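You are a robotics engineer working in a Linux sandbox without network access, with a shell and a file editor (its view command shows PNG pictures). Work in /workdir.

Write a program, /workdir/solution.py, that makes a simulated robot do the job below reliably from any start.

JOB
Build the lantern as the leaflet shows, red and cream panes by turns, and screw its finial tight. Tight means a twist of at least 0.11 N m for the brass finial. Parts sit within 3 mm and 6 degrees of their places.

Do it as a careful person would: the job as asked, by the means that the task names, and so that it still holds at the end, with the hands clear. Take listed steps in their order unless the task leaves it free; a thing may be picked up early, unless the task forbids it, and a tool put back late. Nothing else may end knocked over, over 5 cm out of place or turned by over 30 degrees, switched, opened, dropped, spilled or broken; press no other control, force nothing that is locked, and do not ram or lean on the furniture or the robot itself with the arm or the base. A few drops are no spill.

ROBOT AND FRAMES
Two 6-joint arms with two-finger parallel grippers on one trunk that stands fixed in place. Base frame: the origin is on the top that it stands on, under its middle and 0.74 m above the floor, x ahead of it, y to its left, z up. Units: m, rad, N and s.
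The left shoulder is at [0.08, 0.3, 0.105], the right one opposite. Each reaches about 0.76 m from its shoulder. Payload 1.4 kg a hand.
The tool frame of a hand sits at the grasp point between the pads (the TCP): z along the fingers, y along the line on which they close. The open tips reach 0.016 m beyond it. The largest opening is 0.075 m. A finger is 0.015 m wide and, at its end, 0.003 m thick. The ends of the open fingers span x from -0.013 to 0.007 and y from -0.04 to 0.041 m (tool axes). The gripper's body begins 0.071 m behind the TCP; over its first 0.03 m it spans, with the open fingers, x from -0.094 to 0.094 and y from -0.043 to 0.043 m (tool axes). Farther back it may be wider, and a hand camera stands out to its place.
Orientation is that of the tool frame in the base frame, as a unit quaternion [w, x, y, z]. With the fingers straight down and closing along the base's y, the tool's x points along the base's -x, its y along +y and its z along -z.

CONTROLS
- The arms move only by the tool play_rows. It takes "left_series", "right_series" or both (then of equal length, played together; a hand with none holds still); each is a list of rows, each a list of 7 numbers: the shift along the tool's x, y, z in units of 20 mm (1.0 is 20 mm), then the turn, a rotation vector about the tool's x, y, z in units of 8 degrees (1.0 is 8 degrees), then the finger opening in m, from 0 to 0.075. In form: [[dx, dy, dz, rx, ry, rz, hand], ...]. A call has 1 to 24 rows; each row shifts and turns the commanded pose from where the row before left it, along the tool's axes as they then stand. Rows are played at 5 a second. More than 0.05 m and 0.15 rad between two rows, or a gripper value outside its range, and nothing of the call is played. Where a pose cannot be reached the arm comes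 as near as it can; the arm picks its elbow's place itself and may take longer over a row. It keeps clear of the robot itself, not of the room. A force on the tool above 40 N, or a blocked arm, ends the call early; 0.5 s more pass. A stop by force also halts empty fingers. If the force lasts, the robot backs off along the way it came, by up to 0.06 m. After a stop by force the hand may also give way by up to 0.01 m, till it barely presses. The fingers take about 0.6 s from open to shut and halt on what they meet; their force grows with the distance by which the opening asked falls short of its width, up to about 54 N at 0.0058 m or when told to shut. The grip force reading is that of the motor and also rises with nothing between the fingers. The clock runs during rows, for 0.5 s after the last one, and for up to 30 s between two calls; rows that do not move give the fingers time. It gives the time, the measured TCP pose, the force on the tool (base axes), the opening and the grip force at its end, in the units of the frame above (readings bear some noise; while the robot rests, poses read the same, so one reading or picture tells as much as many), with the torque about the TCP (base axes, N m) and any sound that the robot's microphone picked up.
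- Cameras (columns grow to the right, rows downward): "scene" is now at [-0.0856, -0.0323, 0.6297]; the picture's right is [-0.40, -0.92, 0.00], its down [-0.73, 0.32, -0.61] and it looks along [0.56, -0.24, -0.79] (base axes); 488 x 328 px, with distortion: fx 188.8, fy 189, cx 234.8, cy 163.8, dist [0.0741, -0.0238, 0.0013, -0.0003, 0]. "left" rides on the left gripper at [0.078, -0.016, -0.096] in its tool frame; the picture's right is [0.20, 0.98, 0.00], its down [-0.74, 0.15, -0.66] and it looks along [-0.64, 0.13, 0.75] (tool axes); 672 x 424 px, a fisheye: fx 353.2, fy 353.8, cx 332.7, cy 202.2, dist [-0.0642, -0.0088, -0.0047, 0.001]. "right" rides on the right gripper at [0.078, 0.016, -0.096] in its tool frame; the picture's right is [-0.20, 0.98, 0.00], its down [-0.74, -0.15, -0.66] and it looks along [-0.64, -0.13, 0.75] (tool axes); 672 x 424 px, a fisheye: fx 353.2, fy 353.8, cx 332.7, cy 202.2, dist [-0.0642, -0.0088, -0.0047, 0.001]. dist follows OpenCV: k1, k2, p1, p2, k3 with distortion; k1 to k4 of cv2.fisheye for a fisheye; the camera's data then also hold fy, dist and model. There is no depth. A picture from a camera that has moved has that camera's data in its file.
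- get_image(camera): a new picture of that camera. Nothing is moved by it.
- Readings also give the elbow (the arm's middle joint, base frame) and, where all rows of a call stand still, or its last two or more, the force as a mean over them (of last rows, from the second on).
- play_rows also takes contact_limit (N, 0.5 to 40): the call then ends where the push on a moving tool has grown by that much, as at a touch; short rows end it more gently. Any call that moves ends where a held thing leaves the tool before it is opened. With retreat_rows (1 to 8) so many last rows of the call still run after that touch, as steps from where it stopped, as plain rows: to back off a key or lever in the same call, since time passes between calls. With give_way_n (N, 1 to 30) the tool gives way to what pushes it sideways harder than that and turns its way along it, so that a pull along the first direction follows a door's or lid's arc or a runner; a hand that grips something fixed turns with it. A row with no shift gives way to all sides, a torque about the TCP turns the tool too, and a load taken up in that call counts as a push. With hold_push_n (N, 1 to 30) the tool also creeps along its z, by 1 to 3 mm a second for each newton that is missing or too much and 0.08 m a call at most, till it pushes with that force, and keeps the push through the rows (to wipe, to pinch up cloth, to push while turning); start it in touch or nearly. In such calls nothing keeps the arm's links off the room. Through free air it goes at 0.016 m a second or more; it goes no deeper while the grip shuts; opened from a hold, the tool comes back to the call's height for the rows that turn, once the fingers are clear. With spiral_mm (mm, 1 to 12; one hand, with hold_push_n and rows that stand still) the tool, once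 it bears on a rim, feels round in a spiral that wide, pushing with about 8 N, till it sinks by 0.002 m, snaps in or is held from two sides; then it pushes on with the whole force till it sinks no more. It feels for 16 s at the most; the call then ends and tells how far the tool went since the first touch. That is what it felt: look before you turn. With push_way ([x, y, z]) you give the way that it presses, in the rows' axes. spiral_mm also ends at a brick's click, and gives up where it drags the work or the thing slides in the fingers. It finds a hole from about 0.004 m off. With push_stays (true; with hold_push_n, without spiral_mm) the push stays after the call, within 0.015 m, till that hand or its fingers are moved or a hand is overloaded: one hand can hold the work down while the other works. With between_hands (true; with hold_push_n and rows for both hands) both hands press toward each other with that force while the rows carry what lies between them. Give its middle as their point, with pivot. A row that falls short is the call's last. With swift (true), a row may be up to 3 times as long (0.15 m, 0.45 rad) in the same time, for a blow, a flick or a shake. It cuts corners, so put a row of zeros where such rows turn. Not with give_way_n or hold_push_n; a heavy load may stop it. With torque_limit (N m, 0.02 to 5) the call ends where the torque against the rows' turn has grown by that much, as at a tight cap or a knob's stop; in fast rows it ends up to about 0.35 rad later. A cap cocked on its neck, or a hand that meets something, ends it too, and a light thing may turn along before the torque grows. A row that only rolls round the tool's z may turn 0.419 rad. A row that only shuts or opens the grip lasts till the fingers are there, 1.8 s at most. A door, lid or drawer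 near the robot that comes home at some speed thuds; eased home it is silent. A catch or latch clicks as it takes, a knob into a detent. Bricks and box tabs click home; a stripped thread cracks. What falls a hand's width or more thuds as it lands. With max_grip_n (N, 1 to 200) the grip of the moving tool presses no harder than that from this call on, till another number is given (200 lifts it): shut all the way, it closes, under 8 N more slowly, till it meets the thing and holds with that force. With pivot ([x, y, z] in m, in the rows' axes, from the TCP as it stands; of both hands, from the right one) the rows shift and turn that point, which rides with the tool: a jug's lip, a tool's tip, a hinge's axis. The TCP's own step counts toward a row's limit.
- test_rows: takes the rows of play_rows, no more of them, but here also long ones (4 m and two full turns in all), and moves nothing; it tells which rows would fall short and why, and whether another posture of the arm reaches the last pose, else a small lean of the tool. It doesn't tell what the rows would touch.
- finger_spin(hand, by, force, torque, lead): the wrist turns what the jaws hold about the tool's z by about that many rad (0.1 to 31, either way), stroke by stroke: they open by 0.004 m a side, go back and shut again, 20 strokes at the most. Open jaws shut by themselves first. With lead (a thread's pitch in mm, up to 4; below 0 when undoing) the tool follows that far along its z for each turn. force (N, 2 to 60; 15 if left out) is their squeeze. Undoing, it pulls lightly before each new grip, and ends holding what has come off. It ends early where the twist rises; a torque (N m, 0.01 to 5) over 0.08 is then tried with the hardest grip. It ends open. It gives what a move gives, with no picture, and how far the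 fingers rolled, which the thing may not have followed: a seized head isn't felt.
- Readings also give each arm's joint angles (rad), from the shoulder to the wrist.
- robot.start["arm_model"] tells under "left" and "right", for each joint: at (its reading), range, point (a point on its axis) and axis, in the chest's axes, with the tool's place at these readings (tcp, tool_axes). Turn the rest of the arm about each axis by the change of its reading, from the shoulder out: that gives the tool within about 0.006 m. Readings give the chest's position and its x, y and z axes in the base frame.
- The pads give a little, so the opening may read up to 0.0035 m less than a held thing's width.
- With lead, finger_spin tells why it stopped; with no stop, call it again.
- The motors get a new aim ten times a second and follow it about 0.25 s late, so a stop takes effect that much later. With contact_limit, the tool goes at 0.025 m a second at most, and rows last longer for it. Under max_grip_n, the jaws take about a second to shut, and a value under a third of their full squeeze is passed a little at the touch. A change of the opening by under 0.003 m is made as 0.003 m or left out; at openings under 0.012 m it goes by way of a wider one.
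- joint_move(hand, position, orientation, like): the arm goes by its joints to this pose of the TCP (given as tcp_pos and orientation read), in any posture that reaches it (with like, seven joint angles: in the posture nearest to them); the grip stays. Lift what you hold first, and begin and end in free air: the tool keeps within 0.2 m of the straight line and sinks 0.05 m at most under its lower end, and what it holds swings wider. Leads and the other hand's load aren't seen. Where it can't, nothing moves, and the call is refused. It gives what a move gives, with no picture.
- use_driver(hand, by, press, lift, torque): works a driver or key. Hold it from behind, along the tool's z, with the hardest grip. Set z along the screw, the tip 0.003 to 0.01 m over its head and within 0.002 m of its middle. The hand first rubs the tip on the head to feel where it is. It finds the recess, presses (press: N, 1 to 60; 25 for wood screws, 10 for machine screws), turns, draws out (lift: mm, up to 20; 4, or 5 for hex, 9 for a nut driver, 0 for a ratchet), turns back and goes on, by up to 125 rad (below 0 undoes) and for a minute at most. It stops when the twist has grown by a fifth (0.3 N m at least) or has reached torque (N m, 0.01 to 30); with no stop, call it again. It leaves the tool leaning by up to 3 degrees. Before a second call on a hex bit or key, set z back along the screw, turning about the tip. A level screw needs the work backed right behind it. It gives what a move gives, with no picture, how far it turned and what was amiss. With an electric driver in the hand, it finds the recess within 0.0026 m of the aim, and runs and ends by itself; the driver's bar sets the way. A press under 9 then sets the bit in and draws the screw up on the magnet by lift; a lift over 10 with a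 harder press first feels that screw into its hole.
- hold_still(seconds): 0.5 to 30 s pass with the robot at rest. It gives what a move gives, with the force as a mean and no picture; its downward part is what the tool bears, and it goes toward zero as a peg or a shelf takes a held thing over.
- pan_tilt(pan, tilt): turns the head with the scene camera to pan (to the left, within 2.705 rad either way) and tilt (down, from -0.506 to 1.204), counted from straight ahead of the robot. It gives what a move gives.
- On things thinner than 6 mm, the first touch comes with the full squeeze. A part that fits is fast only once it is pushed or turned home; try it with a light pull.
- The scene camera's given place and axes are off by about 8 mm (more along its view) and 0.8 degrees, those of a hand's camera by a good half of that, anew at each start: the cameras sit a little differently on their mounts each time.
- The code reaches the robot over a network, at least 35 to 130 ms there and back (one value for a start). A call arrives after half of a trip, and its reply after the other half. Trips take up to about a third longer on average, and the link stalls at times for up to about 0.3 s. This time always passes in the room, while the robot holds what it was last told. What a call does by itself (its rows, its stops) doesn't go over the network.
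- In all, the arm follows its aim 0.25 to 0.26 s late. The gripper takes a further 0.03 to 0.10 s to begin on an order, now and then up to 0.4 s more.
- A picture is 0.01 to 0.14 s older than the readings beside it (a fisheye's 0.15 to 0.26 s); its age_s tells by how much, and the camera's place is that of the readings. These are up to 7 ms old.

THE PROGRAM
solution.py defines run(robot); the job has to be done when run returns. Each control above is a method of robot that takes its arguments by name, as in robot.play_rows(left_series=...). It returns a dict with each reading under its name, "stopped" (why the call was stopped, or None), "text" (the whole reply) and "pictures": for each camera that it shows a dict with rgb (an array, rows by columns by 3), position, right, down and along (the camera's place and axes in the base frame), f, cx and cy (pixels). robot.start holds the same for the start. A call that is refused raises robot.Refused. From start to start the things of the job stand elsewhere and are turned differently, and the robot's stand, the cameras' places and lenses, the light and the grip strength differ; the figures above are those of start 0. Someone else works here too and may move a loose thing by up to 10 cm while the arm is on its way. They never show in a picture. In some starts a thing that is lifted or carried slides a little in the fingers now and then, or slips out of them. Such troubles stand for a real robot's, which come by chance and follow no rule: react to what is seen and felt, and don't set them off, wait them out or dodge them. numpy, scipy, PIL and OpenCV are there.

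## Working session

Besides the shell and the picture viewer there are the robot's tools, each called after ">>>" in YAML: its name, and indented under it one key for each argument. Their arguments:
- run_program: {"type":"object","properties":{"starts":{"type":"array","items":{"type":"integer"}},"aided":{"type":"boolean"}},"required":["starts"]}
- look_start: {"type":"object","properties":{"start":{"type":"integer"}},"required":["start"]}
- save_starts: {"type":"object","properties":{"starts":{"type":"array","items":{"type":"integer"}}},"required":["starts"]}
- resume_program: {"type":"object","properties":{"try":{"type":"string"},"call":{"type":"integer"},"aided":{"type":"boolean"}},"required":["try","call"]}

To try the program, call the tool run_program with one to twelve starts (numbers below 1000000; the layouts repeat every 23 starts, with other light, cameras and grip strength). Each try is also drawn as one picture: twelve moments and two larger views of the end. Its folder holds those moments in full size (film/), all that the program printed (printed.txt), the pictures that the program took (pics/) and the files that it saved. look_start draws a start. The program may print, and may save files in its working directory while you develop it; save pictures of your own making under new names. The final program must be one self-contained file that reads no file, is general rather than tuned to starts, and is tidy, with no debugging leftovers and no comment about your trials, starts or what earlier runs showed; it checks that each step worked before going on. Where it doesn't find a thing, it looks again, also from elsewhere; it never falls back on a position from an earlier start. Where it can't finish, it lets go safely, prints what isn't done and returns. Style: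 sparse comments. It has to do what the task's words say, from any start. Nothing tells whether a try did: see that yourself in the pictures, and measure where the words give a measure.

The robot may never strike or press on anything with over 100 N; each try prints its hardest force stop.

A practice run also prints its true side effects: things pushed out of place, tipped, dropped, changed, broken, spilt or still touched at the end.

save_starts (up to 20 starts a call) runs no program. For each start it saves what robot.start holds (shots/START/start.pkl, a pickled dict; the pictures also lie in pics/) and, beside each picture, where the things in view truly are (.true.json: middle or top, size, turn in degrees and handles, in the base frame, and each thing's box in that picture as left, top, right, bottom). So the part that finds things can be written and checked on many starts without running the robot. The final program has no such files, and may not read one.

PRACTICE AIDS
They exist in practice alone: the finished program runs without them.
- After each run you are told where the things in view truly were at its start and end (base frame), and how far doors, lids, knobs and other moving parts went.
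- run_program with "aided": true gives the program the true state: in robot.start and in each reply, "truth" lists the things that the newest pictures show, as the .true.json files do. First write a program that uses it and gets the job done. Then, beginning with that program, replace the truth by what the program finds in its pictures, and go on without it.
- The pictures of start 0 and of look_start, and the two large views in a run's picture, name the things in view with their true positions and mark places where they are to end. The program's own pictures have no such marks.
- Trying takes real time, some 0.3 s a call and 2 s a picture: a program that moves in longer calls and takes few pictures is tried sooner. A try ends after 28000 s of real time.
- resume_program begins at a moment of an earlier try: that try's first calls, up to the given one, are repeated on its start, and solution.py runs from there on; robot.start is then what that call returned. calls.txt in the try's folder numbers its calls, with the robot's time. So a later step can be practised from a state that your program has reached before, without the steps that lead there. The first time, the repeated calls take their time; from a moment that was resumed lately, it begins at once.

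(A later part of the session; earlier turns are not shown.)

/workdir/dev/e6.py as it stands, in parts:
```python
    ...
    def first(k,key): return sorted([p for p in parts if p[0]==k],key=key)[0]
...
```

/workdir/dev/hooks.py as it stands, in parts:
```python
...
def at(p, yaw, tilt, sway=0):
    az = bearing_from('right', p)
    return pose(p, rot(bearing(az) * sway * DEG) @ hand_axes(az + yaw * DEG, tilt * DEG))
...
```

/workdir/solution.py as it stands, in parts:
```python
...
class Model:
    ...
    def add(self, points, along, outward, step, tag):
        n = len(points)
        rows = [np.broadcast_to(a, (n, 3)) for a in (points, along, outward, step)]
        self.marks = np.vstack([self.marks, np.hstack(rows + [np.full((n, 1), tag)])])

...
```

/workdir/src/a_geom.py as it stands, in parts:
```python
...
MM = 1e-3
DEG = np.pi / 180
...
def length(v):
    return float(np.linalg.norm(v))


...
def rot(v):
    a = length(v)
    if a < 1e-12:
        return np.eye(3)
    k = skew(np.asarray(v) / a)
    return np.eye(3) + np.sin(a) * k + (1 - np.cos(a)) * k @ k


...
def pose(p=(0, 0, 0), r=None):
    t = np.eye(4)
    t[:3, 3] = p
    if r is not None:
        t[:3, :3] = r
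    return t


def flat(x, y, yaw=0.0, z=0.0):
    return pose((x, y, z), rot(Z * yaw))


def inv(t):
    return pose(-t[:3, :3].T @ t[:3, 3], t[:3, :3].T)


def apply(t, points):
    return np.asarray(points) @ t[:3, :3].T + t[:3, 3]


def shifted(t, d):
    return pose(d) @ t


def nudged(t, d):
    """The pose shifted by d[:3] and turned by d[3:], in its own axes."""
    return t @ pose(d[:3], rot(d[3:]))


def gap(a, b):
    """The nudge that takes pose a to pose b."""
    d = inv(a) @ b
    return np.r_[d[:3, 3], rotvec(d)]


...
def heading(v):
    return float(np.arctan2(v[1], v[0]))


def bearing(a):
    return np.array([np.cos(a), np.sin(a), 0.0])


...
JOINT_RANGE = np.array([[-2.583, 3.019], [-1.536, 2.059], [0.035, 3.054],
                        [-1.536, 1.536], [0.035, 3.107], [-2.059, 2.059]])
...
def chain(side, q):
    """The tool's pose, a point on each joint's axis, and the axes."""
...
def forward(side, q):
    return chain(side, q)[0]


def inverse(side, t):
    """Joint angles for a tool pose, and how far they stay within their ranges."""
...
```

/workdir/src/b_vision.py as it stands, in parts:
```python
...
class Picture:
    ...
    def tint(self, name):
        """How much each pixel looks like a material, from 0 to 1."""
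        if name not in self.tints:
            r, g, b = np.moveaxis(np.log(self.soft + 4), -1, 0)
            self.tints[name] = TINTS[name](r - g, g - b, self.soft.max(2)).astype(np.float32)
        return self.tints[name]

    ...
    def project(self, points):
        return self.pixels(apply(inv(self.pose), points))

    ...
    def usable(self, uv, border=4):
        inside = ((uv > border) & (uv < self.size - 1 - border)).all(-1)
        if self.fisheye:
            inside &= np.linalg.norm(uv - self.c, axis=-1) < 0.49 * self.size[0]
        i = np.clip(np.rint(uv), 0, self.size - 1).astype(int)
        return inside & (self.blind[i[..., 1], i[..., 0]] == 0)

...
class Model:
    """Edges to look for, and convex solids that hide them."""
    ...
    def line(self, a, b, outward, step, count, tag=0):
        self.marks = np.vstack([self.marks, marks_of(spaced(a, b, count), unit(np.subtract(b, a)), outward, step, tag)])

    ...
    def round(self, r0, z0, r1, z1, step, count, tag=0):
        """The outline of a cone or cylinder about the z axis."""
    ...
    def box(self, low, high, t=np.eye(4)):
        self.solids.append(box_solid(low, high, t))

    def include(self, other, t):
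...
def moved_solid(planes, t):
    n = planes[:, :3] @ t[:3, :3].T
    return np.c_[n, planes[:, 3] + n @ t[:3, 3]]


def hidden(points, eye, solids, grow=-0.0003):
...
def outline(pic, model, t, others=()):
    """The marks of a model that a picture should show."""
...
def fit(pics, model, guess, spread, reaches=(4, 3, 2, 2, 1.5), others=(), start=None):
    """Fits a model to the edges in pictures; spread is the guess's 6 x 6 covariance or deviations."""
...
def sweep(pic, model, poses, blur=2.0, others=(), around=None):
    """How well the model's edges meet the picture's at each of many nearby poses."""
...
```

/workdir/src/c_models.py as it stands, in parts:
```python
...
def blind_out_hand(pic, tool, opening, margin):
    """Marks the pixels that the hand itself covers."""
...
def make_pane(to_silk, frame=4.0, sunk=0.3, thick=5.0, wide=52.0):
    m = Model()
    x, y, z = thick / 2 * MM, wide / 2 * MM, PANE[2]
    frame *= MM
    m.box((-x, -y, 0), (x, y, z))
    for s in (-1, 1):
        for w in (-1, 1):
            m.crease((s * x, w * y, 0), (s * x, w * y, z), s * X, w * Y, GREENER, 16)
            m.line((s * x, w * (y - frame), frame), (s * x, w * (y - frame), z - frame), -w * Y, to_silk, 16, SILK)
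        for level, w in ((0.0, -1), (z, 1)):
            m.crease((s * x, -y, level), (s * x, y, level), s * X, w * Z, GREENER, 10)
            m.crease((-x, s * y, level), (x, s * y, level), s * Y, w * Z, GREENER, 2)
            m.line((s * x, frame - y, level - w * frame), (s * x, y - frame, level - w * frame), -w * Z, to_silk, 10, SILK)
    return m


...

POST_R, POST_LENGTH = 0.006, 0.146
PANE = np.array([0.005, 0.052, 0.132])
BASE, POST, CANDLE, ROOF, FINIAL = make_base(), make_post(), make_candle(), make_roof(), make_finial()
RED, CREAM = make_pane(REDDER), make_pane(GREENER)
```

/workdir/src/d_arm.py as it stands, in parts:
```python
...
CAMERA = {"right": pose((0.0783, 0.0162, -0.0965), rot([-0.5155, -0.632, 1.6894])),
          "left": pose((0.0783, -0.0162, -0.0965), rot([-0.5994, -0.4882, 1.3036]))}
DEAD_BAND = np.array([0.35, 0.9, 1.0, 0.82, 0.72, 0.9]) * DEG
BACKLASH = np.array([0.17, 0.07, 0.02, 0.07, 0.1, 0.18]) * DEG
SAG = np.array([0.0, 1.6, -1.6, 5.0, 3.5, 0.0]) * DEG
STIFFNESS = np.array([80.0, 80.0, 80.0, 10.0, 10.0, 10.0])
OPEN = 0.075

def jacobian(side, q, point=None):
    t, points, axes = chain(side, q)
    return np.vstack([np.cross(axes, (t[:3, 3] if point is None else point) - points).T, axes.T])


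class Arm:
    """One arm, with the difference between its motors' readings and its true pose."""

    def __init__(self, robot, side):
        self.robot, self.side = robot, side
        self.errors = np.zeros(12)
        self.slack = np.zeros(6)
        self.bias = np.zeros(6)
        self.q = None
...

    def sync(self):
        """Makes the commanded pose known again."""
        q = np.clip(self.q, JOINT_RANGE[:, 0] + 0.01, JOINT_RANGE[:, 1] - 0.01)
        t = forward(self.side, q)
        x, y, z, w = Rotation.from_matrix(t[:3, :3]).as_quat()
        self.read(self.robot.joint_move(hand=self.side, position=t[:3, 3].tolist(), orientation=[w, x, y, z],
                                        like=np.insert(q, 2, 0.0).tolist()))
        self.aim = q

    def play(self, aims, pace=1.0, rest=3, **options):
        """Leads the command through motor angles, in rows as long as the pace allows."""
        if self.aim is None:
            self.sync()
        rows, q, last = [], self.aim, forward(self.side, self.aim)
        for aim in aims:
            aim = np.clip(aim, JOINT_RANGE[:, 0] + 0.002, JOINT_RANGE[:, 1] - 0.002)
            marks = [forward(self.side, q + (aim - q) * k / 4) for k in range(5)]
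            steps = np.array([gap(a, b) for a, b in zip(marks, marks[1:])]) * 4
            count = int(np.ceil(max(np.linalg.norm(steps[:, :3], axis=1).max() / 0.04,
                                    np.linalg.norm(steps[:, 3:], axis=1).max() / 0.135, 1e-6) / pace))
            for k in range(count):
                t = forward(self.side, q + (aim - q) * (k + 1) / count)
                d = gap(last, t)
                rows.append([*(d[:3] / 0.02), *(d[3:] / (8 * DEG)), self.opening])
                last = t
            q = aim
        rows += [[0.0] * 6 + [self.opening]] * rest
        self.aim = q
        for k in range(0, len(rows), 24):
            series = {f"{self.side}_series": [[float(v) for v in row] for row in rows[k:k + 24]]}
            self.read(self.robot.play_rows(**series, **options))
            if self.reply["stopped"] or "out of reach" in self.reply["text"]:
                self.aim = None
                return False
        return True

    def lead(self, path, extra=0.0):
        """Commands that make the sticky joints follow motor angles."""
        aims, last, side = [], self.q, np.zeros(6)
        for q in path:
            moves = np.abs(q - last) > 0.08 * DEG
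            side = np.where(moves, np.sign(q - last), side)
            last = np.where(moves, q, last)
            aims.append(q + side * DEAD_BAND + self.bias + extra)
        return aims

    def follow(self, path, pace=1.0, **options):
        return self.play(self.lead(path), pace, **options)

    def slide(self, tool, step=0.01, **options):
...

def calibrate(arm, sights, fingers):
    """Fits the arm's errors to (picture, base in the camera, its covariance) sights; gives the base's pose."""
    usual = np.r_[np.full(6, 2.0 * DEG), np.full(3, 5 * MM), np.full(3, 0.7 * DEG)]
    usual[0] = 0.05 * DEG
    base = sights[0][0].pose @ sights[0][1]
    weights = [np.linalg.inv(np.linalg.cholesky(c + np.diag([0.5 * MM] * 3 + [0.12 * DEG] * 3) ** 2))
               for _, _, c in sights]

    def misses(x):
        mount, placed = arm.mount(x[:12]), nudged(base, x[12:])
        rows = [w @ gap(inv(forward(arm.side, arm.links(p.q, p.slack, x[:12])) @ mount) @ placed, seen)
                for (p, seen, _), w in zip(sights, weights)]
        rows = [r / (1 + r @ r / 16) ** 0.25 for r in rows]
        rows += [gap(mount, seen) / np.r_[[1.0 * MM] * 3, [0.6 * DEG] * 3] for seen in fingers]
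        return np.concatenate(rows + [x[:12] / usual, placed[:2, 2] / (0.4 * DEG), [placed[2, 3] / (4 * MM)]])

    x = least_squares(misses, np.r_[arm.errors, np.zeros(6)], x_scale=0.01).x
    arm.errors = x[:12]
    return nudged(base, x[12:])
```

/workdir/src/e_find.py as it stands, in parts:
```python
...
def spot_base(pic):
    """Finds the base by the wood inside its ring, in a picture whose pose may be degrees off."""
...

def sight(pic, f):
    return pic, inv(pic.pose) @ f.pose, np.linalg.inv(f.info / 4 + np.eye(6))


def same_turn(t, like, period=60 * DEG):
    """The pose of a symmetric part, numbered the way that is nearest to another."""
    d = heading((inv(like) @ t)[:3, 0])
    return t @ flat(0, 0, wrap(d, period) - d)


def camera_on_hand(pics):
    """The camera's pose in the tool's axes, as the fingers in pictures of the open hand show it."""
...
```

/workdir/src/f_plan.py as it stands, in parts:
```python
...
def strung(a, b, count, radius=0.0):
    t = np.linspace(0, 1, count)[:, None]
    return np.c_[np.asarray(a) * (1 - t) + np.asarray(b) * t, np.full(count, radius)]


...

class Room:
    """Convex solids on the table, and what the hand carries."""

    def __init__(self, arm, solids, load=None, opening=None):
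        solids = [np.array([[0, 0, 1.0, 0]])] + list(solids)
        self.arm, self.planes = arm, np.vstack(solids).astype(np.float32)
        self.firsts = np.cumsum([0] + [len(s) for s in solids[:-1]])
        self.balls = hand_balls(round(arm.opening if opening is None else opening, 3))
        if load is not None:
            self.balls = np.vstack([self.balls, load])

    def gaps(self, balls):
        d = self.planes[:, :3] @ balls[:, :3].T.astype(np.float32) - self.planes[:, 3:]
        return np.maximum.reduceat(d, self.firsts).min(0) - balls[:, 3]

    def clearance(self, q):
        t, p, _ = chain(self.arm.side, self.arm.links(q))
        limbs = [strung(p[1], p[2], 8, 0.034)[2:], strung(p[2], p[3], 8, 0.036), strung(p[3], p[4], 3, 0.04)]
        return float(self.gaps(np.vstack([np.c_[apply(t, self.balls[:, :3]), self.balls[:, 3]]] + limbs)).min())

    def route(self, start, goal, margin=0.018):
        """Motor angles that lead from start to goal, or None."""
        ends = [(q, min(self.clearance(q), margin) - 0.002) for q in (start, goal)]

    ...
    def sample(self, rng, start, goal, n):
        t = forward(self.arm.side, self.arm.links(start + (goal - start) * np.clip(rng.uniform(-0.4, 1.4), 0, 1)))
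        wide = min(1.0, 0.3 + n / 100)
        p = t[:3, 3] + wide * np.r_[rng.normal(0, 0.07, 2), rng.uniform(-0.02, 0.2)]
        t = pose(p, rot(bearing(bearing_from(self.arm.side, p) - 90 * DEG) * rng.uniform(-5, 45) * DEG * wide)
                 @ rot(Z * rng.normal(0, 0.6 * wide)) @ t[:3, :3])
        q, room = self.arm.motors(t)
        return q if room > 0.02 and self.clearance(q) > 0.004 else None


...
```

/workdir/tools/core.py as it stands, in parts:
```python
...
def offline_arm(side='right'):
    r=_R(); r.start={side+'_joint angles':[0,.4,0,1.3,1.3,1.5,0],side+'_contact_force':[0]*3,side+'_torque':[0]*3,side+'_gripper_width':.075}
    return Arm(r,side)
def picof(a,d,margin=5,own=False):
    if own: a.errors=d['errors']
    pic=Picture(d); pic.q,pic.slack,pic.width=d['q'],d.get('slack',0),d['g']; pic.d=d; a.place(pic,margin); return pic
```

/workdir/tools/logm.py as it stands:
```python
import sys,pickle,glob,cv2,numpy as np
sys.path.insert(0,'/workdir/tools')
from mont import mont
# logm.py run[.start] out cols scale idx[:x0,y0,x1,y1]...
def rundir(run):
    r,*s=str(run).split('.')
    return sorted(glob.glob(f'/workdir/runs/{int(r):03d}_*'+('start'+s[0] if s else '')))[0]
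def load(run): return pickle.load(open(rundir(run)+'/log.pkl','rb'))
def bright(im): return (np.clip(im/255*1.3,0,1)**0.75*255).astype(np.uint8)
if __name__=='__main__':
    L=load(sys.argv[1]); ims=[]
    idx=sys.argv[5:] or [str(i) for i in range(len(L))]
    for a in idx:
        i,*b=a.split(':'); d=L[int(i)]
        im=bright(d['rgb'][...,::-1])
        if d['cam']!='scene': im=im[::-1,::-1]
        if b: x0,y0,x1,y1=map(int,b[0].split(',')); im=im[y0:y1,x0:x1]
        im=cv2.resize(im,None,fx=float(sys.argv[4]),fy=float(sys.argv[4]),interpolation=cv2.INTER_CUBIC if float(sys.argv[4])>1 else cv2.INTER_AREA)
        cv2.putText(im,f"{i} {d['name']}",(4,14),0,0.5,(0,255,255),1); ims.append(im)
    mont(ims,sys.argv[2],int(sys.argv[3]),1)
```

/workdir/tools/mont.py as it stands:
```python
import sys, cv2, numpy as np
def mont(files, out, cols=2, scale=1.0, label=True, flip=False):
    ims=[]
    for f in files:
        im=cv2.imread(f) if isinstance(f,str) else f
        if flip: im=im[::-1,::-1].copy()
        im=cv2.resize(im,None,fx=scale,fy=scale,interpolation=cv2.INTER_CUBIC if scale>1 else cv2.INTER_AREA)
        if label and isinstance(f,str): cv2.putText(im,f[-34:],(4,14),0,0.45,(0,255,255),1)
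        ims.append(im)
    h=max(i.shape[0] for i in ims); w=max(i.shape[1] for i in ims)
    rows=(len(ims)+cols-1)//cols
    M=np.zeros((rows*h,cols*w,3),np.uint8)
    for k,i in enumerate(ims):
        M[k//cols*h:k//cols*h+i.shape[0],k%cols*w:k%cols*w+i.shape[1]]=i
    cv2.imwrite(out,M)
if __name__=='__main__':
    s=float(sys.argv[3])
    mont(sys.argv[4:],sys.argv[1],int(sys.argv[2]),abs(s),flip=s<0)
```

```bash
cd /workdir; python3 - <<'EOF'
s=open('src/d_arm.py').read()
s=s.replace('''BACKLASH = np.array([0.17, 0.07, 0.02, 0.07, 0.1, 0.18]) * DEG
SAG = np.array([0.0, 1.6, -1.6, 5.0, 3.5, 0.0]) * DEG
''','''
# What differs from the readings, with its usual value and its spread.
OFFSETS, MOUNT, STAND, BACKLASH, SAG = slice(0, 6), slice(6, 12), slice(12, 15), slice(15, 21), slice(21, 25)
USUAL = np.r_[np.zeros(15), np.array([0.12, 0.05, 0.02, 0.05, 0.07, 0.12, 1.3, -1.4, 4.7, 3.8]) * DEG]
SPREAD = np.r_[0.05 * DEG, [2.5 * DEG] * 5, [5 * MM] * 3, [0.7 * DEG] * 3, 2 * MM, [1.2 * DEG] * 2,
               [0.06 * DEG] * 6, [0.8 * DEG] * 4]
''')
i=s.index('class Arm:'); j=s.index('    def sync(self)')
s=s[:i]+'''def stand_of(errors):
    z, roll, pitch = errors[STAND]
    return pose(Z * z, rot([roll, pitch, 0.0]))


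class Arm:
    """One arm, with the difference between its motors' readings and its true pose."""

    def __init__(self, robot, side):
        self.robot, self.side = robot, side
        self.errors = USUAL.copy()
        self.slack = np.zeros(6)
        self.q = None
        self.read(robot.start)
        self.aim = None
        self.opening = OPEN

    def read(self, reply):
        get = lambda name: np.array(reply[f"{self.side}_{name}"], float)
        self.pass_through(get("joint angles")[[0, 1, 3, 4, 5, 6]])
        self.reply = reply
        self.force, self.torque = get("contact_force"), get("torque")
        self.width = float(get("gripper_width"))

    def pass_through(self, q):
        if self.q is not None:
            self.slack = np.clip(self.slack - (q - self.q) / (0.15 * DEG), -1, 1)
        self.q = q

    def links(self, q, slack=0.0, errors=None, levers=None):
        errors = self.errors if errors is None else errors
        levers = jacobian(self.side, q)[2] if levers is None else levers
        return q + errors[OFFSETS] + errors[BACKLASH] * slack - np.r_[0, errors[SAG], 0] * levers

    def tool_at(self, q, slack=0.0, errors=None, levers=None):
        errors = self.errors if errors is None else errors
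        return stand_of(errors) @ forward(self.side, self.links(q, slack, errors, levers))

    def mount(self, errors=None):
        return nudged(CAMERA[self.side], (self.errors if errors is None else errors)[MOUNT])

    @property
    def tool(self):
        return self.tool_at(self.q, self.slack)

    def motors(self, tool):
        """Motor angles for a true tool pose, and how far they stay within their ranges."""
        links, room = inverse(self.side, inv(stand_of(self.errors)) @ tool)
        q = 2 * links - self.links(links)
        return q, min(room + 0.1, (q - JOINT_RANGE[:, 0]).min(), (JOINT_RANGE[:, 1] - q).min())

    def picture(self, margin=4):
        pic = Picture(self.robot.get_image(camera=self.side)["pictures"][self.side])
        pic.q, pic.slack, pic.width = self.q, self.slack, self.width
        self.place(pic, margin)
        return pic

    def place(self, pic, margin=4):
        pic.tool = self.tool_at(pic.q, pic.slack)
        pic.pose = pic.tool @ self.mount()
        blind_out_hand(pic, pic.tool, pic.width, margin)

'''+s[j:]
s=s.replace("aims.append(q + side * DEAD_BAND + self.bias + extra)","aims.append(q + side * DEAD_BAND + extra)")
s=s.replace('''        return self.play(self.lead(path), pace, **options)
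''','''        if self.aim is None:
            self.sync()
        aims = self.lead(path)
        for q in path[:-1]:
            self.pass_through(q)
        return self.play(aims, pace, **options)
''')
i=s.index('def calibrate')
s=s[:i]+'''def calibrate(arm, sightings, fingers):
    """Fits the arm's errors to lists of (picture, fit), one for each thing that lies flat on the table."""
    sights = [(k, p, jacobian(arm.side, p.q)[2], inv(p.pose) @ same_turn(f.pose, seen[0][1].pose),
               np.linalg.inv(np.linalg.cholesky(np.linalg.inv(f.info / 4 + np.eye(6)) + np.diag(SHAKE ** 2))))
              for k, seen in enumerate(sightings) for p, f in seen]
    count = len(USUAL)

    def misses(x):
        errors, places = x[:count], [flat(*v) for v in x[count:].reshape(-1, 3)]
        mount = arm.mount(errors)
        rows = [weight @ gap(inv(arm.tool_at(p.q, p.slack, errors, levers) @ mount) @ places[k], seen)
                for k, p, levers, seen, weight in sights]
        rows = [r / (1 + r @ r / 16) ** 0.25 for r in rows]
        rows += [gap(mount, seen) / np.r_[[1.0 * MM] * 3, [0.6 * DEG] * 3] for seen in fingers]
        return np.concatenate(rows + [(errors - USUAL) / SPREAD])

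    places = [np.r_[seen[0][1].pose[:2, 3], heading(seen[0][1].pose[:3, 0])] for seen in sightings]
    x = least_squares(misses, np.concatenate([arm.errors] + places), ftol=1e-3,
                      x_scale=np.r_[SPREAD, np.full(3 * len(places), 0.02)]).x
    arm.errors = x[:count]
    return [flat(*v) for v in x[count:].reshape(-1, 3)]
'''
s=s.replace("OPEN = 0.075","SHAKE = np.r_[[0.6 * MM] * 3, [0.14 * DEG] * 3]\nOPEN = 0.075")
open('src/d_arm.py','w').write(s)

s=open('src/f_plan.py').read()
s=s.replace('''        t, p, _ = chain(self.arm.side, self.arm.links(q))
        limbs = [strung(p[1], p[2], 8, 0.034)[2:], strung(p[2], p[3], 8, 0.036), strung(p[3], p[4], 3, 0.04)]
        return float(self.gaps(np.vstack([np.c_[apply(t, self.balls[:, :3]), self.balls[:, 3]]] + limbs)).min())
''','''        t, p, _ = chain(self.arm.side, self.arm.links(q))
        hand = np.c_[apply(self.stand @ t, self.balls[:, :3]), self.balls[:, 3]]
        p = apply(self.stand, p)
        limbs = [strung(p[1], p[2], 8, 0.034)[2:], strung(p[2], p[3], 8, 0.036), strung(p[3], p[4], 3, 0.04)]
        own = min(beside(hand, p[1], p[2]), beside(hand, p[0] * [1, 1, 0], p[0] + 0.02 * Z)) - 0.046
        return min(float(self.gaps(np.vstack([hand] + limbs)).min()), own)
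''')
s=s.replace("self.arm, self.planes = arm, np.vstack(solids).astype(np.float32)","self.arm, self.stand, self.planes = arm, stand_of(arm.errors), np.vstack(solids).astype(np.float32)")
s=s.replace("t = forward(self.arm.side, self.arm.links(start + (goal - start) * np.clip(rng.uniform(-0.4, 1.4), 0, 1)))","t = self.arm.tool_at(start + (goal - start) * np.clip(rng.uniform(-0.4, 1.4), 0, 1))")
s=s.replace('''class Room:''','''def beside(balls, a, b):
    """The least distance of balls from a line between two points."""
    t = np.clip((balls[:, :3] - a) @ (b - a) / length(b - a) ** 2, 0, 1)
    return float((np.linalg.norm(balls[:, :3] - a - np.outer(t, b - a), axis=1) - balls[:, 3]).min())


class Room:''')
open('src/f_plan.py','w').write(s)

s=open('src/e_find.py').read()
i=s.index('def sight('); j=s.index('def same_turn')
s=s[:i]+s[j:]
s+='''

class TableMap:
    """What pictures say about the materials at each place over the table."""
    STEP, LOW, SIZE = 0.003, np.array([-0.08, -0.8]), (260, 370)

    def __init__(self, pics):
        self.pics, self.levels = pics, {}
        self.grid = np.stack(np.meshgrid(*map(np.arange, self.SIZE), indexing="ij"), -1) * self.STEP + self.LOW

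    def level(self, tint, z):
        if (tint, z) not in self.levels:
            points = np.dstack([self.grid, np.full(self.SIZE, z)]).astype(np.float32)
            total, weight = np.zeros(self.SIZE), np.full(self.SIZE, 0.5)
            for pic in self.pics:
                uv = pic.project(points)
                w = pic.usable(uv) / (((points - pic.pose[:3, 3]) ** 2).sum(-1) + 0.02)
                total += w * pic.sample(uv, pic.tint(tint))
                weight += w
            self.levels[tint, z] = (total / weight).astype(np.float32)
        return self.levels[tint, z]

    def mean(self, image, offsets):
        """At each place, the image's mean over points that lie so far from it."""
        cells = np.rint(np.asarray(offsets)[:, :2] / self.STEP).astype(int)
        reach = np.abs(cells).max()
        kernel = np.zeros((2 * reach + 1,) * 2, np.float32)
        np.add.at(kernel, tuple((cells + reach).T), 1 / len(cells))
        return cv2.filter2D(image, -1, kernel, borderType=cv2.BORDER_CONSTANT)

    def spot(self, tint, z, inner, outer):
        image = self.level(tint, z)
        return self.mean(image, hoops(0, inner)) - self.mean(image, hoops(outer, outer + 0.012))

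    def peaks(self, score, count, spacing, taken=(), least=0.1):
        score = score.copy()
        for place, radius in taken:
            score[np.linalg.norm(self.grid - place[:2], axis=-1) < radius] = -1
        for _ in range(count):
            cell = np.unravel_index(score.argmax(), score.shape)
            if score[cell] < least:
                return
            yield self.grid[cell], cell
            score[np.linalg.norm(self.grid - self.grid[cell], axis=-1) < spacing] = -1

    def pattern(self, layers, count):
        """The best flat poses for (image, points, weight) layers that are the same after a half turn."""
        yaws = np.arange(-90, 90, 3) * DEG
        scores = np.array([sum(w * self.mean(image, points @ rot(Z * yaw)[:2, :2].T) for image, points, w in layers)
                           for yaw in yaws])
        return [flat(*p, yaws[scores[(slice(None),) + cell].argmax()])
                for p, cell in self.peaks(scores.max(0), count, 0.02)]


def hoops(inner, outer):
    return np.array([r * bearing(a)[:2] for r in np.linspace(inner, outer, 5)
                     for a in np.linspace(0, 2 * np.pi, 1 + int(r / 0.0006), endpoint=False)])


def clearest(pics, model, t, others, count):
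    merit = [len(outline(p, model, t, others)) / (0.15 + length(p.pose[:3, 3] - t[:3, 3])) for p in pics]
    return [pics[k] for k in np.argsort(merit)[::-1][:count] if merit[k] > 0]


def confirm(pics, model, guesses, spread, others=(), least=40, views=3):
    """Fits a model in the clearest pictures, each from the best of some guesses; the best fit comes first."""
    found = []
    for pic in clearest(pics, model, guesses[0], others, views):
        scores = [sweep(pic, model, [shifted(t, d) for d in AROUND], 2.5, others) for t in guesses]
        k, n = np.unravel_index(np.argmax(scores), np.shape(scores))
        f = fit(pic, model, guesses[k], spread, (5, 4, 3, 3, 2, 2, 1.5), others, shifted(guesses[k], AROUND[n]))
        if f.seen >= least:
            found.append((pic, f))
    return sorted(found, key=lambda s: -s[1].match * min(1.0, s[1].seen / (2.0 * least)))


def best_of(candidates, enough, least):
    """The first candidate that surely fits, or else the one that fits best."""
    best, most = None, least
    for found in candidates:
        merit = np.mean([f.match for _, f in found[:2]] + [least] * (len(found) < 2))
        if found and merit > most:
            best, most = found[0][1].pose, merit
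        if most > enough:
            break
    return best


AROUND = np.array([[x, y, 0] for x in (-1, -0.5, 0, 0.5, 1) for y in (-1, -0.5, 0, 0.5, 1)]) * 0.005
ON_TABLE = np.r_[8 * MM, 8 * MM, 2 * MM, 0.5 * DEG, 0.5 * DEG, 5 * DEG]
ON_ITS_SIDE = np.r_[2 * MM, 8 * MM, 8 * MM, 12 * DEG, 1.5 * DEG, 1 * DEG]


def find_hexagon(table, model, others, taken):
    score = table.spot("wood", 0.02, 0.072, 0.105)
    return best_of((confirm(table.pics, model, [flat(*p, yaw * DEG) for yaw in range(0, 60, 4)], ON_TABLE, others, 100)
                    for p, _ in table.peaks(score, 6, 0.015, taken, 0.3)), 0.72, 0.55)


def find_candle(table, others, taken):
    score = table.spot("white", CANDLE_TOP, 0.017, 0.026) + table.spot("brass", 0.054, 0.004, 0.01)
    return best_of((confirm(table.pics, CANDLE, [flat(*p)], ON_TABLE, others, 35)
                    for p, _ in table.peaks(score, 8, 0.02, taken)), 0.75, 0.55)


def lying(place, yaw, radius, middle):
    """The pose of a round part on its side; its x points down."""
    return flat(*place[:2], yaw, radius) @ pose(r=rot(Y * 90 * DEG)) @ pose(-Z * middle)


def find_finial(table, others, taken):
    def poses(p):
        yield [lying(p, yaw * DEG, FINIAL_R, 0.016) for yaw in range(0, 360, 15)], ON_ITS_SIDE
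        yield [flat(*p)], ON_TABLE

    score = table.spot("brass", 0.013, 0.009, 0.027)
    return best_of((confirm(table.pics, FINIAL, guesses, spread, others, 35)
                    for p, _ in table.peaks(score, 6, 0.025, taken) for guesses, spread in poses(p)), 0.68, 0.5)


def find_post_rack(table):
    wood = sum(table.level("wood", z) for z in (0.06, 0.09, 0.12)) / 3
    layers = [(wood, np.vstack([t[:2, 3] + hoops(inner, outer) for t in POST_PLACES]), weight)
              for inner, outer, weight in ((0, 0.004, 1), (0.014, 0.022, -1))]
    return best_of((confirm(table.pics, POST_RACK, [t], ON_TABLE, (), 100) for t in table.pattern(layers, 4)), 0.6, 0.4)


def find_pane_rack(table):
    def bars(dx, ys):
        return np.array([t[:2, 3] + (x, y) for t in PANE_PLACES for x in dx for y in ys])

    across = np.linspace(-0.024, 0.024, 17)
    wood, top = sum(table.level("wood", z) for z in (0.06, 0.09, 0.12)) / 3, table.level("wood", 0.132)
    layers = [(wood, bars([0], [-0.024, 0.024]), 1), (top, bars([0], across), 1),
              (top, bars([-0.02, 0.02], across), -1), (wood, bars([0], [-0.038, 0.038]), -1)]
    return best_of((confirm(table.pics, PANE_RACK, [t], ON_TABLE, (), 100) for t in table.pattern(layers, 4)), 0.6, 0.3)


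def redness(pics, t, others):
    """How much of a pane's silk looks red."""
    shares = []
    for pic in pics:
        eye = apply(inv(t), pic.pose[:3, 3])
        points = apply(t, [[np.sign(eye[0]) * PANE[0] / 2, y, z] for y in (-0.012, 0, 0.012)
                           for z in np.linspace(0.03, 0.12, 10)])
        uv = pic.project(points)
        ok = pic.usable(uv) & ~hidden(points, pic.pose[:3, 3], others, 0.004)
        if abs(eye[0]) > 0.2 * length(eye - 0.1 * Z):
            shares += list(pic.sample(uv, pic.tint("red"))[ok])
    return float(np.mean(shares)) if len(shares) > 5 else np.nan
'''
open('src/e_find.py','w').write(s)
s=open('src/c_models.py').read()
s=s.replace('''POST_R, POST_LENGTH = 0.006, 0.146''','''def make_rack(model, places, half):
    m = Model()
    for t in places:
        m.include(model, t)
    m.box(np.multiply(half, [-1, -1, 0]), half)
    return m


POST_R, POST_LENGTH, CANDLE_TOP, FINIAL_R = 0.006, 0.146, 0.0455, 0.0125''')
s+='''POST_PLACES = [pose((x, y, 0.002)) for x in (-0.023, 0.023) for y in (-0.046, 0, 0.046)]
PANE_PLACES = [pose(((k - 2.5) * 0.045, 0, 0.003)) for k in range(6)]
POST_RACK = make_rack(POST, POST_PLACES, (0.039, 0.065, 0.014))
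PANE_RACK = make_rack(make_pane(None), PANE_PLACES, (0.128, 0.036, 0.015))
'''
s=s.replace('''            m.line((s * x, w * (y - frame)''','''            if to_silk is not None: m.line((s * x, w * (y - frame)''').replace('''            m.line((s * x, frame - y''','''            if to_silk is not None: m.line((s * x, frame - y''')
open('src/c_models.py','w').write(s)
EOF
cd tools; cat > t19.py <<'EOF'
from core import *
import time
ims=[]
for run in sys.argv[1:]:
    t0=time.time(); L=[d for d in load(run) if d['name']=='survey' and d['cam']=='right']; a=offline_arm()
    for d in L: d['slack']=np.sign(d.get('slack',np.zeros(6)))
    P=[picof(a,d,18) for d in L]
    fing=camera_on_hand(P[:6]); a.errors[MOUNT]=gap(CAMERA['right'],fing[0])
    for p in P: a.place(p,8)
    S=[(p,f) for p in P for f in [spot_base(p)] if f]
    B,=calibrate(a,[S],fing)
    def seen(m,T,oth=()):
        return [(p,f) for p in P for f in [fit(p,m,T,[.006]*3+[.02]*3,(8,6,4,3,2,2,1.5),oth)] if f.seen>120 and f.match>.6]
    for p in P: a.place(p)
    B,=calibrate(a,[seen(BASE,B)],fing)
    for p in P: a.place(p)
    t1=time.time(); tm=TableMap(P)
    PR=find_post_rack(tm); QR=find_pane_rack(tm)
    oth=[moved_solid(s,T) for m,T in ((POST_RACK,PR),(PANE_RACK,QR)) if T is not None for s in m.solids]
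    R=find_hexagon(tm,ROOF,oth,[(B[:3,3],.14)]); C=find_candle(tm,oth,[]); F=find_finial(tm,oth,[(B[:3,3],.09)])
    t2=time.time()
    items={}
    for d in L:
        for t in d['truth']: items[(t['name'],round(t['centre'][0]/.02),round(t['centre'][1]/.02))]=t
    def true(*n): return np.mean([t['centre'] for t in items.values() if t['name'] in n],0)
    off=(B[:3,3]-true('lantern base'))*[1,1,0]
    def e(T,*n,z=0): return None if T is None else ((apply(T,Z*z)-off-true(*n))[:2]/MM).round()
    print(run,'t %.1f %.1f'%(t1-t0,t2-t1),len(S),'off',(off[:2]/MM).round(),'stand',(a.errors[STAND]/[MM,DEG,DEG]).round(1),'posts',e(PR,'lantern post'),'panes',e(QR,'red silk pane','cream silk pane'),'roof',e(R,'lantern roof'),'candle',e(C,'electric candle'),'finial',e(F,'brass finial',z=.0205),
      [round(redness(P,QR@t,[moved_solid(RED.solids[0],QR@u) for u in PANE_PLACES if u is not t]),2) for t in PANE_PLACES] if QR is not None else '')
    ims.append((np.clip(np.dstack([tm.level('white',CANDLE_TOP),tm.level('brass',.013),tm.level('wood',.09)]),0,1)*255).astype(np.uint8)[::-1,::-1])
mont(ims,'/workdir/view/a.png',4,1)
EOF
python3 t19.py 11 10.0 10.11 10.15 10.17 10.2 10.16
```

```text
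11 t 3.0 6.9 5 off [16.  2.] stand [-1.  -0.  -0.8] posts [1. 1.] panes [2. 1.] roof [0. 1.] candle [ 1. -0.] finial [ 1. -1.] [0.72, 0.69, 0.8, 0.0, 0.0, 0.0]
10.0 t 3.7 9.8 7 off [-12.  -4.] stand [-0.3 -0.  -0.4] posts [2. 3.] panes [-1.  2.] roof [2. 1.] candle [-1.  2.] finial None [0.73, 0.66, 0.72, 0.0, 0.0, 0.0]
10.11 t 5.1 8.3 8 off [-1. -3.] stand [-1.   0.1 -0.9] posts [2. 1.] panes [-1. -0.] roof [ 2. -3.] candle [-2. -3.] finial [-0. -0.] [0.69, 0.75, 0.79, 0.0, 0.0, 0.0]
10.15 t 4.7 10.6 8 off [12. -6.] stand [-0.   0.5 -0.1] posts [2. 1.] panes [-1. -3.] roof [2. 1.] candle [-0.  0.] finial None [0.61, 0.61, 0.67, 0.0, 0.0, 0.0]
10.17 t 3.3 6.8 4 off [-1.  3.] stand [-0.5  0.  -0.8] posts [2. 3.] panes [50. -2.] roof [ 3. -2.] candle [-1.  2.] finial [-2.  2.] [0.6, 0.7, 0.0, 0.0, 0.0, 0.0]
10.2 t 2.7 10.4 3 off [13.  8.] stand [-1.3 -0.5 -0.3] posts [0. 1.] panes [3. 0.] roof [-3. -1.] candle [ 1. -1.] finial [5. 1.] [0.72, 0.67, 0.76, 0.0, 0.0, 0.0]
10.16 t 3.4 6.0 5 off [17.  1.] stand [-1.1  0.  -1. ] posts [3. 4.] panes [1. 0.] roof [ 2. -0.] candle [ 1. -2.] finial [ 2. -0.] [0.71, 0.68, 0.76, 0.0, 0.0, 0.0]
```

View /workdir/view/a.png

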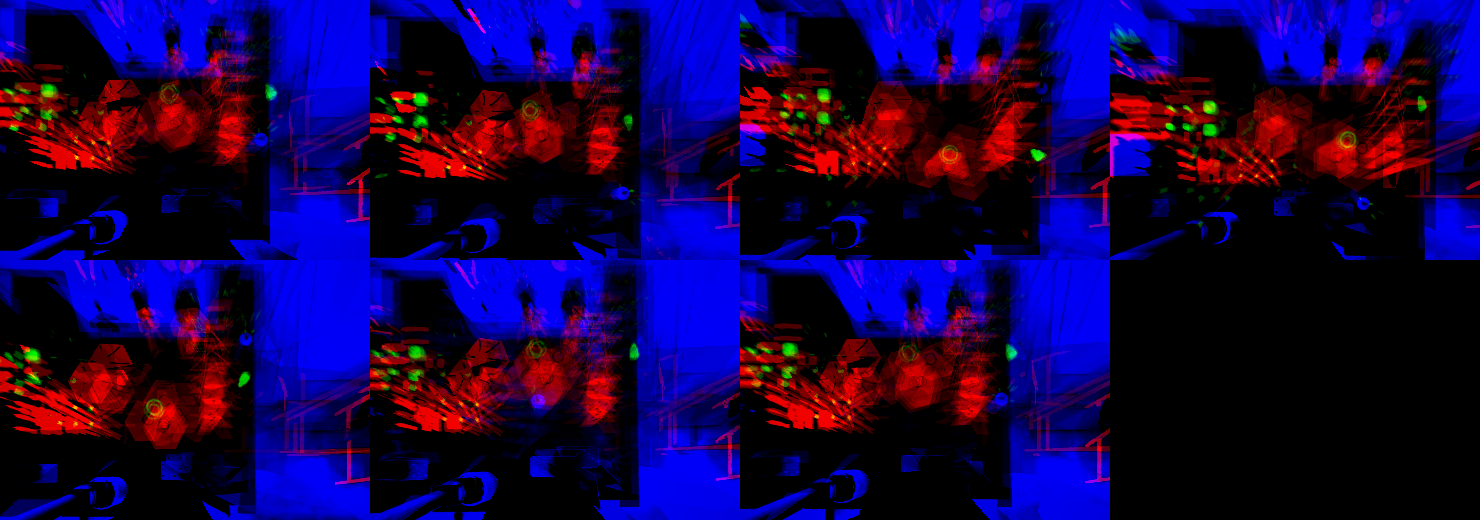

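```bash
cd /workdir; python3 tools/logm.py 10.0 /workdir/view/b.png 4 0.6 0 1 2 3 4 5 6 7 8 9 10 11 12 13; python3 - <<'EOF'
import json,glob
for f in sorted(glob.glob('/workdir/shots/*/pics/*scene*.true.json'),key=lambda f:int(f.split('/')[3])):
    d=json.load(open(f)); d=d if isinstance(d,list) else d.get('things',d)
    print(f.split('/')[3],[(t['name'].split()[-1],t['centre'][:2],t['yaw']) for t in d if t['name'] in('brass finial','electric candle','lantern base','lantern roof')])
EOF
```

```text
0 [('base', [0.372, -0.174], 179.0), ('candle', [0.133, -0.448], -54.0), ('roof', [0.37, 0.024], -95.0), ('finial', [0.34, -0.464], -85.0)]
2 [('base', [0.409, -0.203], 83.0), ('candle', [0.261, -0.203], -155.0), ('roof', [0.399, 0.027], -99.0), ('finial', [0.412, -0.493], -87.0)]
3 [('base', [0.348, -0.185], 87.0), ('candle', [0.206, -0.153], 88.0), ('roof', [0.378, 0.026], -91.0), ('finial', [0.383, -0.504], -41.0)]
5 [('base', [0.269, -0.208], 74.0), ('candle', [0.419, -0.281], -138.0), ('roof', [0.406, 0.029], -86.0), ('finial', [0.396, -0.481], -38.0)]
7 [('base', [0.36, -0.206], 23.0), ('candle', [0.148, -0.435], 3.0), ('roof', [0.365, 0.031], -92.0), ('finial', [0.277, -0.491], -167.0)]
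8 [('base', [0.386, -0.192], 71.0), ('candle', [0.177, -0.303], 80.0), ('roof', [0.414, 0.037], 11.0), ('finial', [0.237, -0.494], -103.0)]
11 [('base', [0.232, -0.317], -105.0), ('candle', [0.437, -0.59], -99.0), ('roof', [0.401, -0.091], -87.0), ('finial', [0.241, -0.577], 46.0)]
14 [('base', [0.279, -0.198], 160.0), ('candle', [0.438, -0.482], -75.0), ('roof', [0.394, 0.023], -91.0), ('finial', [0.276, -0.492], -149.0)]
15 [('base', [0.258, -0.394], -179.0), ('candle', [0.075, -0.446], -174.0), ('roof', [0.354, -0.147], 56.0), ('finial', [0.382, -0.618], -72.0)]
16 [('base', [0.395, -0.203], -14.0), ('candle', [0.263, -0.476], 34.0), ('roof', [0.392, 0.031], -88.0), ('finial', [0.41, -0.501], -60.0)]
17 [('base', [0.249, -0.163], 31.0), ('candle', [0.462, -0.433], 30.0), ('roof', [0.398, 0.068], -92.0), ('finial', [0.337, -0.423], 57.0)]
24 [('base', [0.351, -0.182], -92.0), ('candle', [0.135, -0.446], 58.0), ('roof', [0.379, 0.028], -86.0), ('finial', [0.432, -0.474], -171.0)]
27 [('base', [0.397, -0.191], -82.0), ('candle', [0.177, -0.232], 150.0), ('roof', [0.409, 0.035], -171.0), ('finial', [0.366, -0.474], -16.0)]
```

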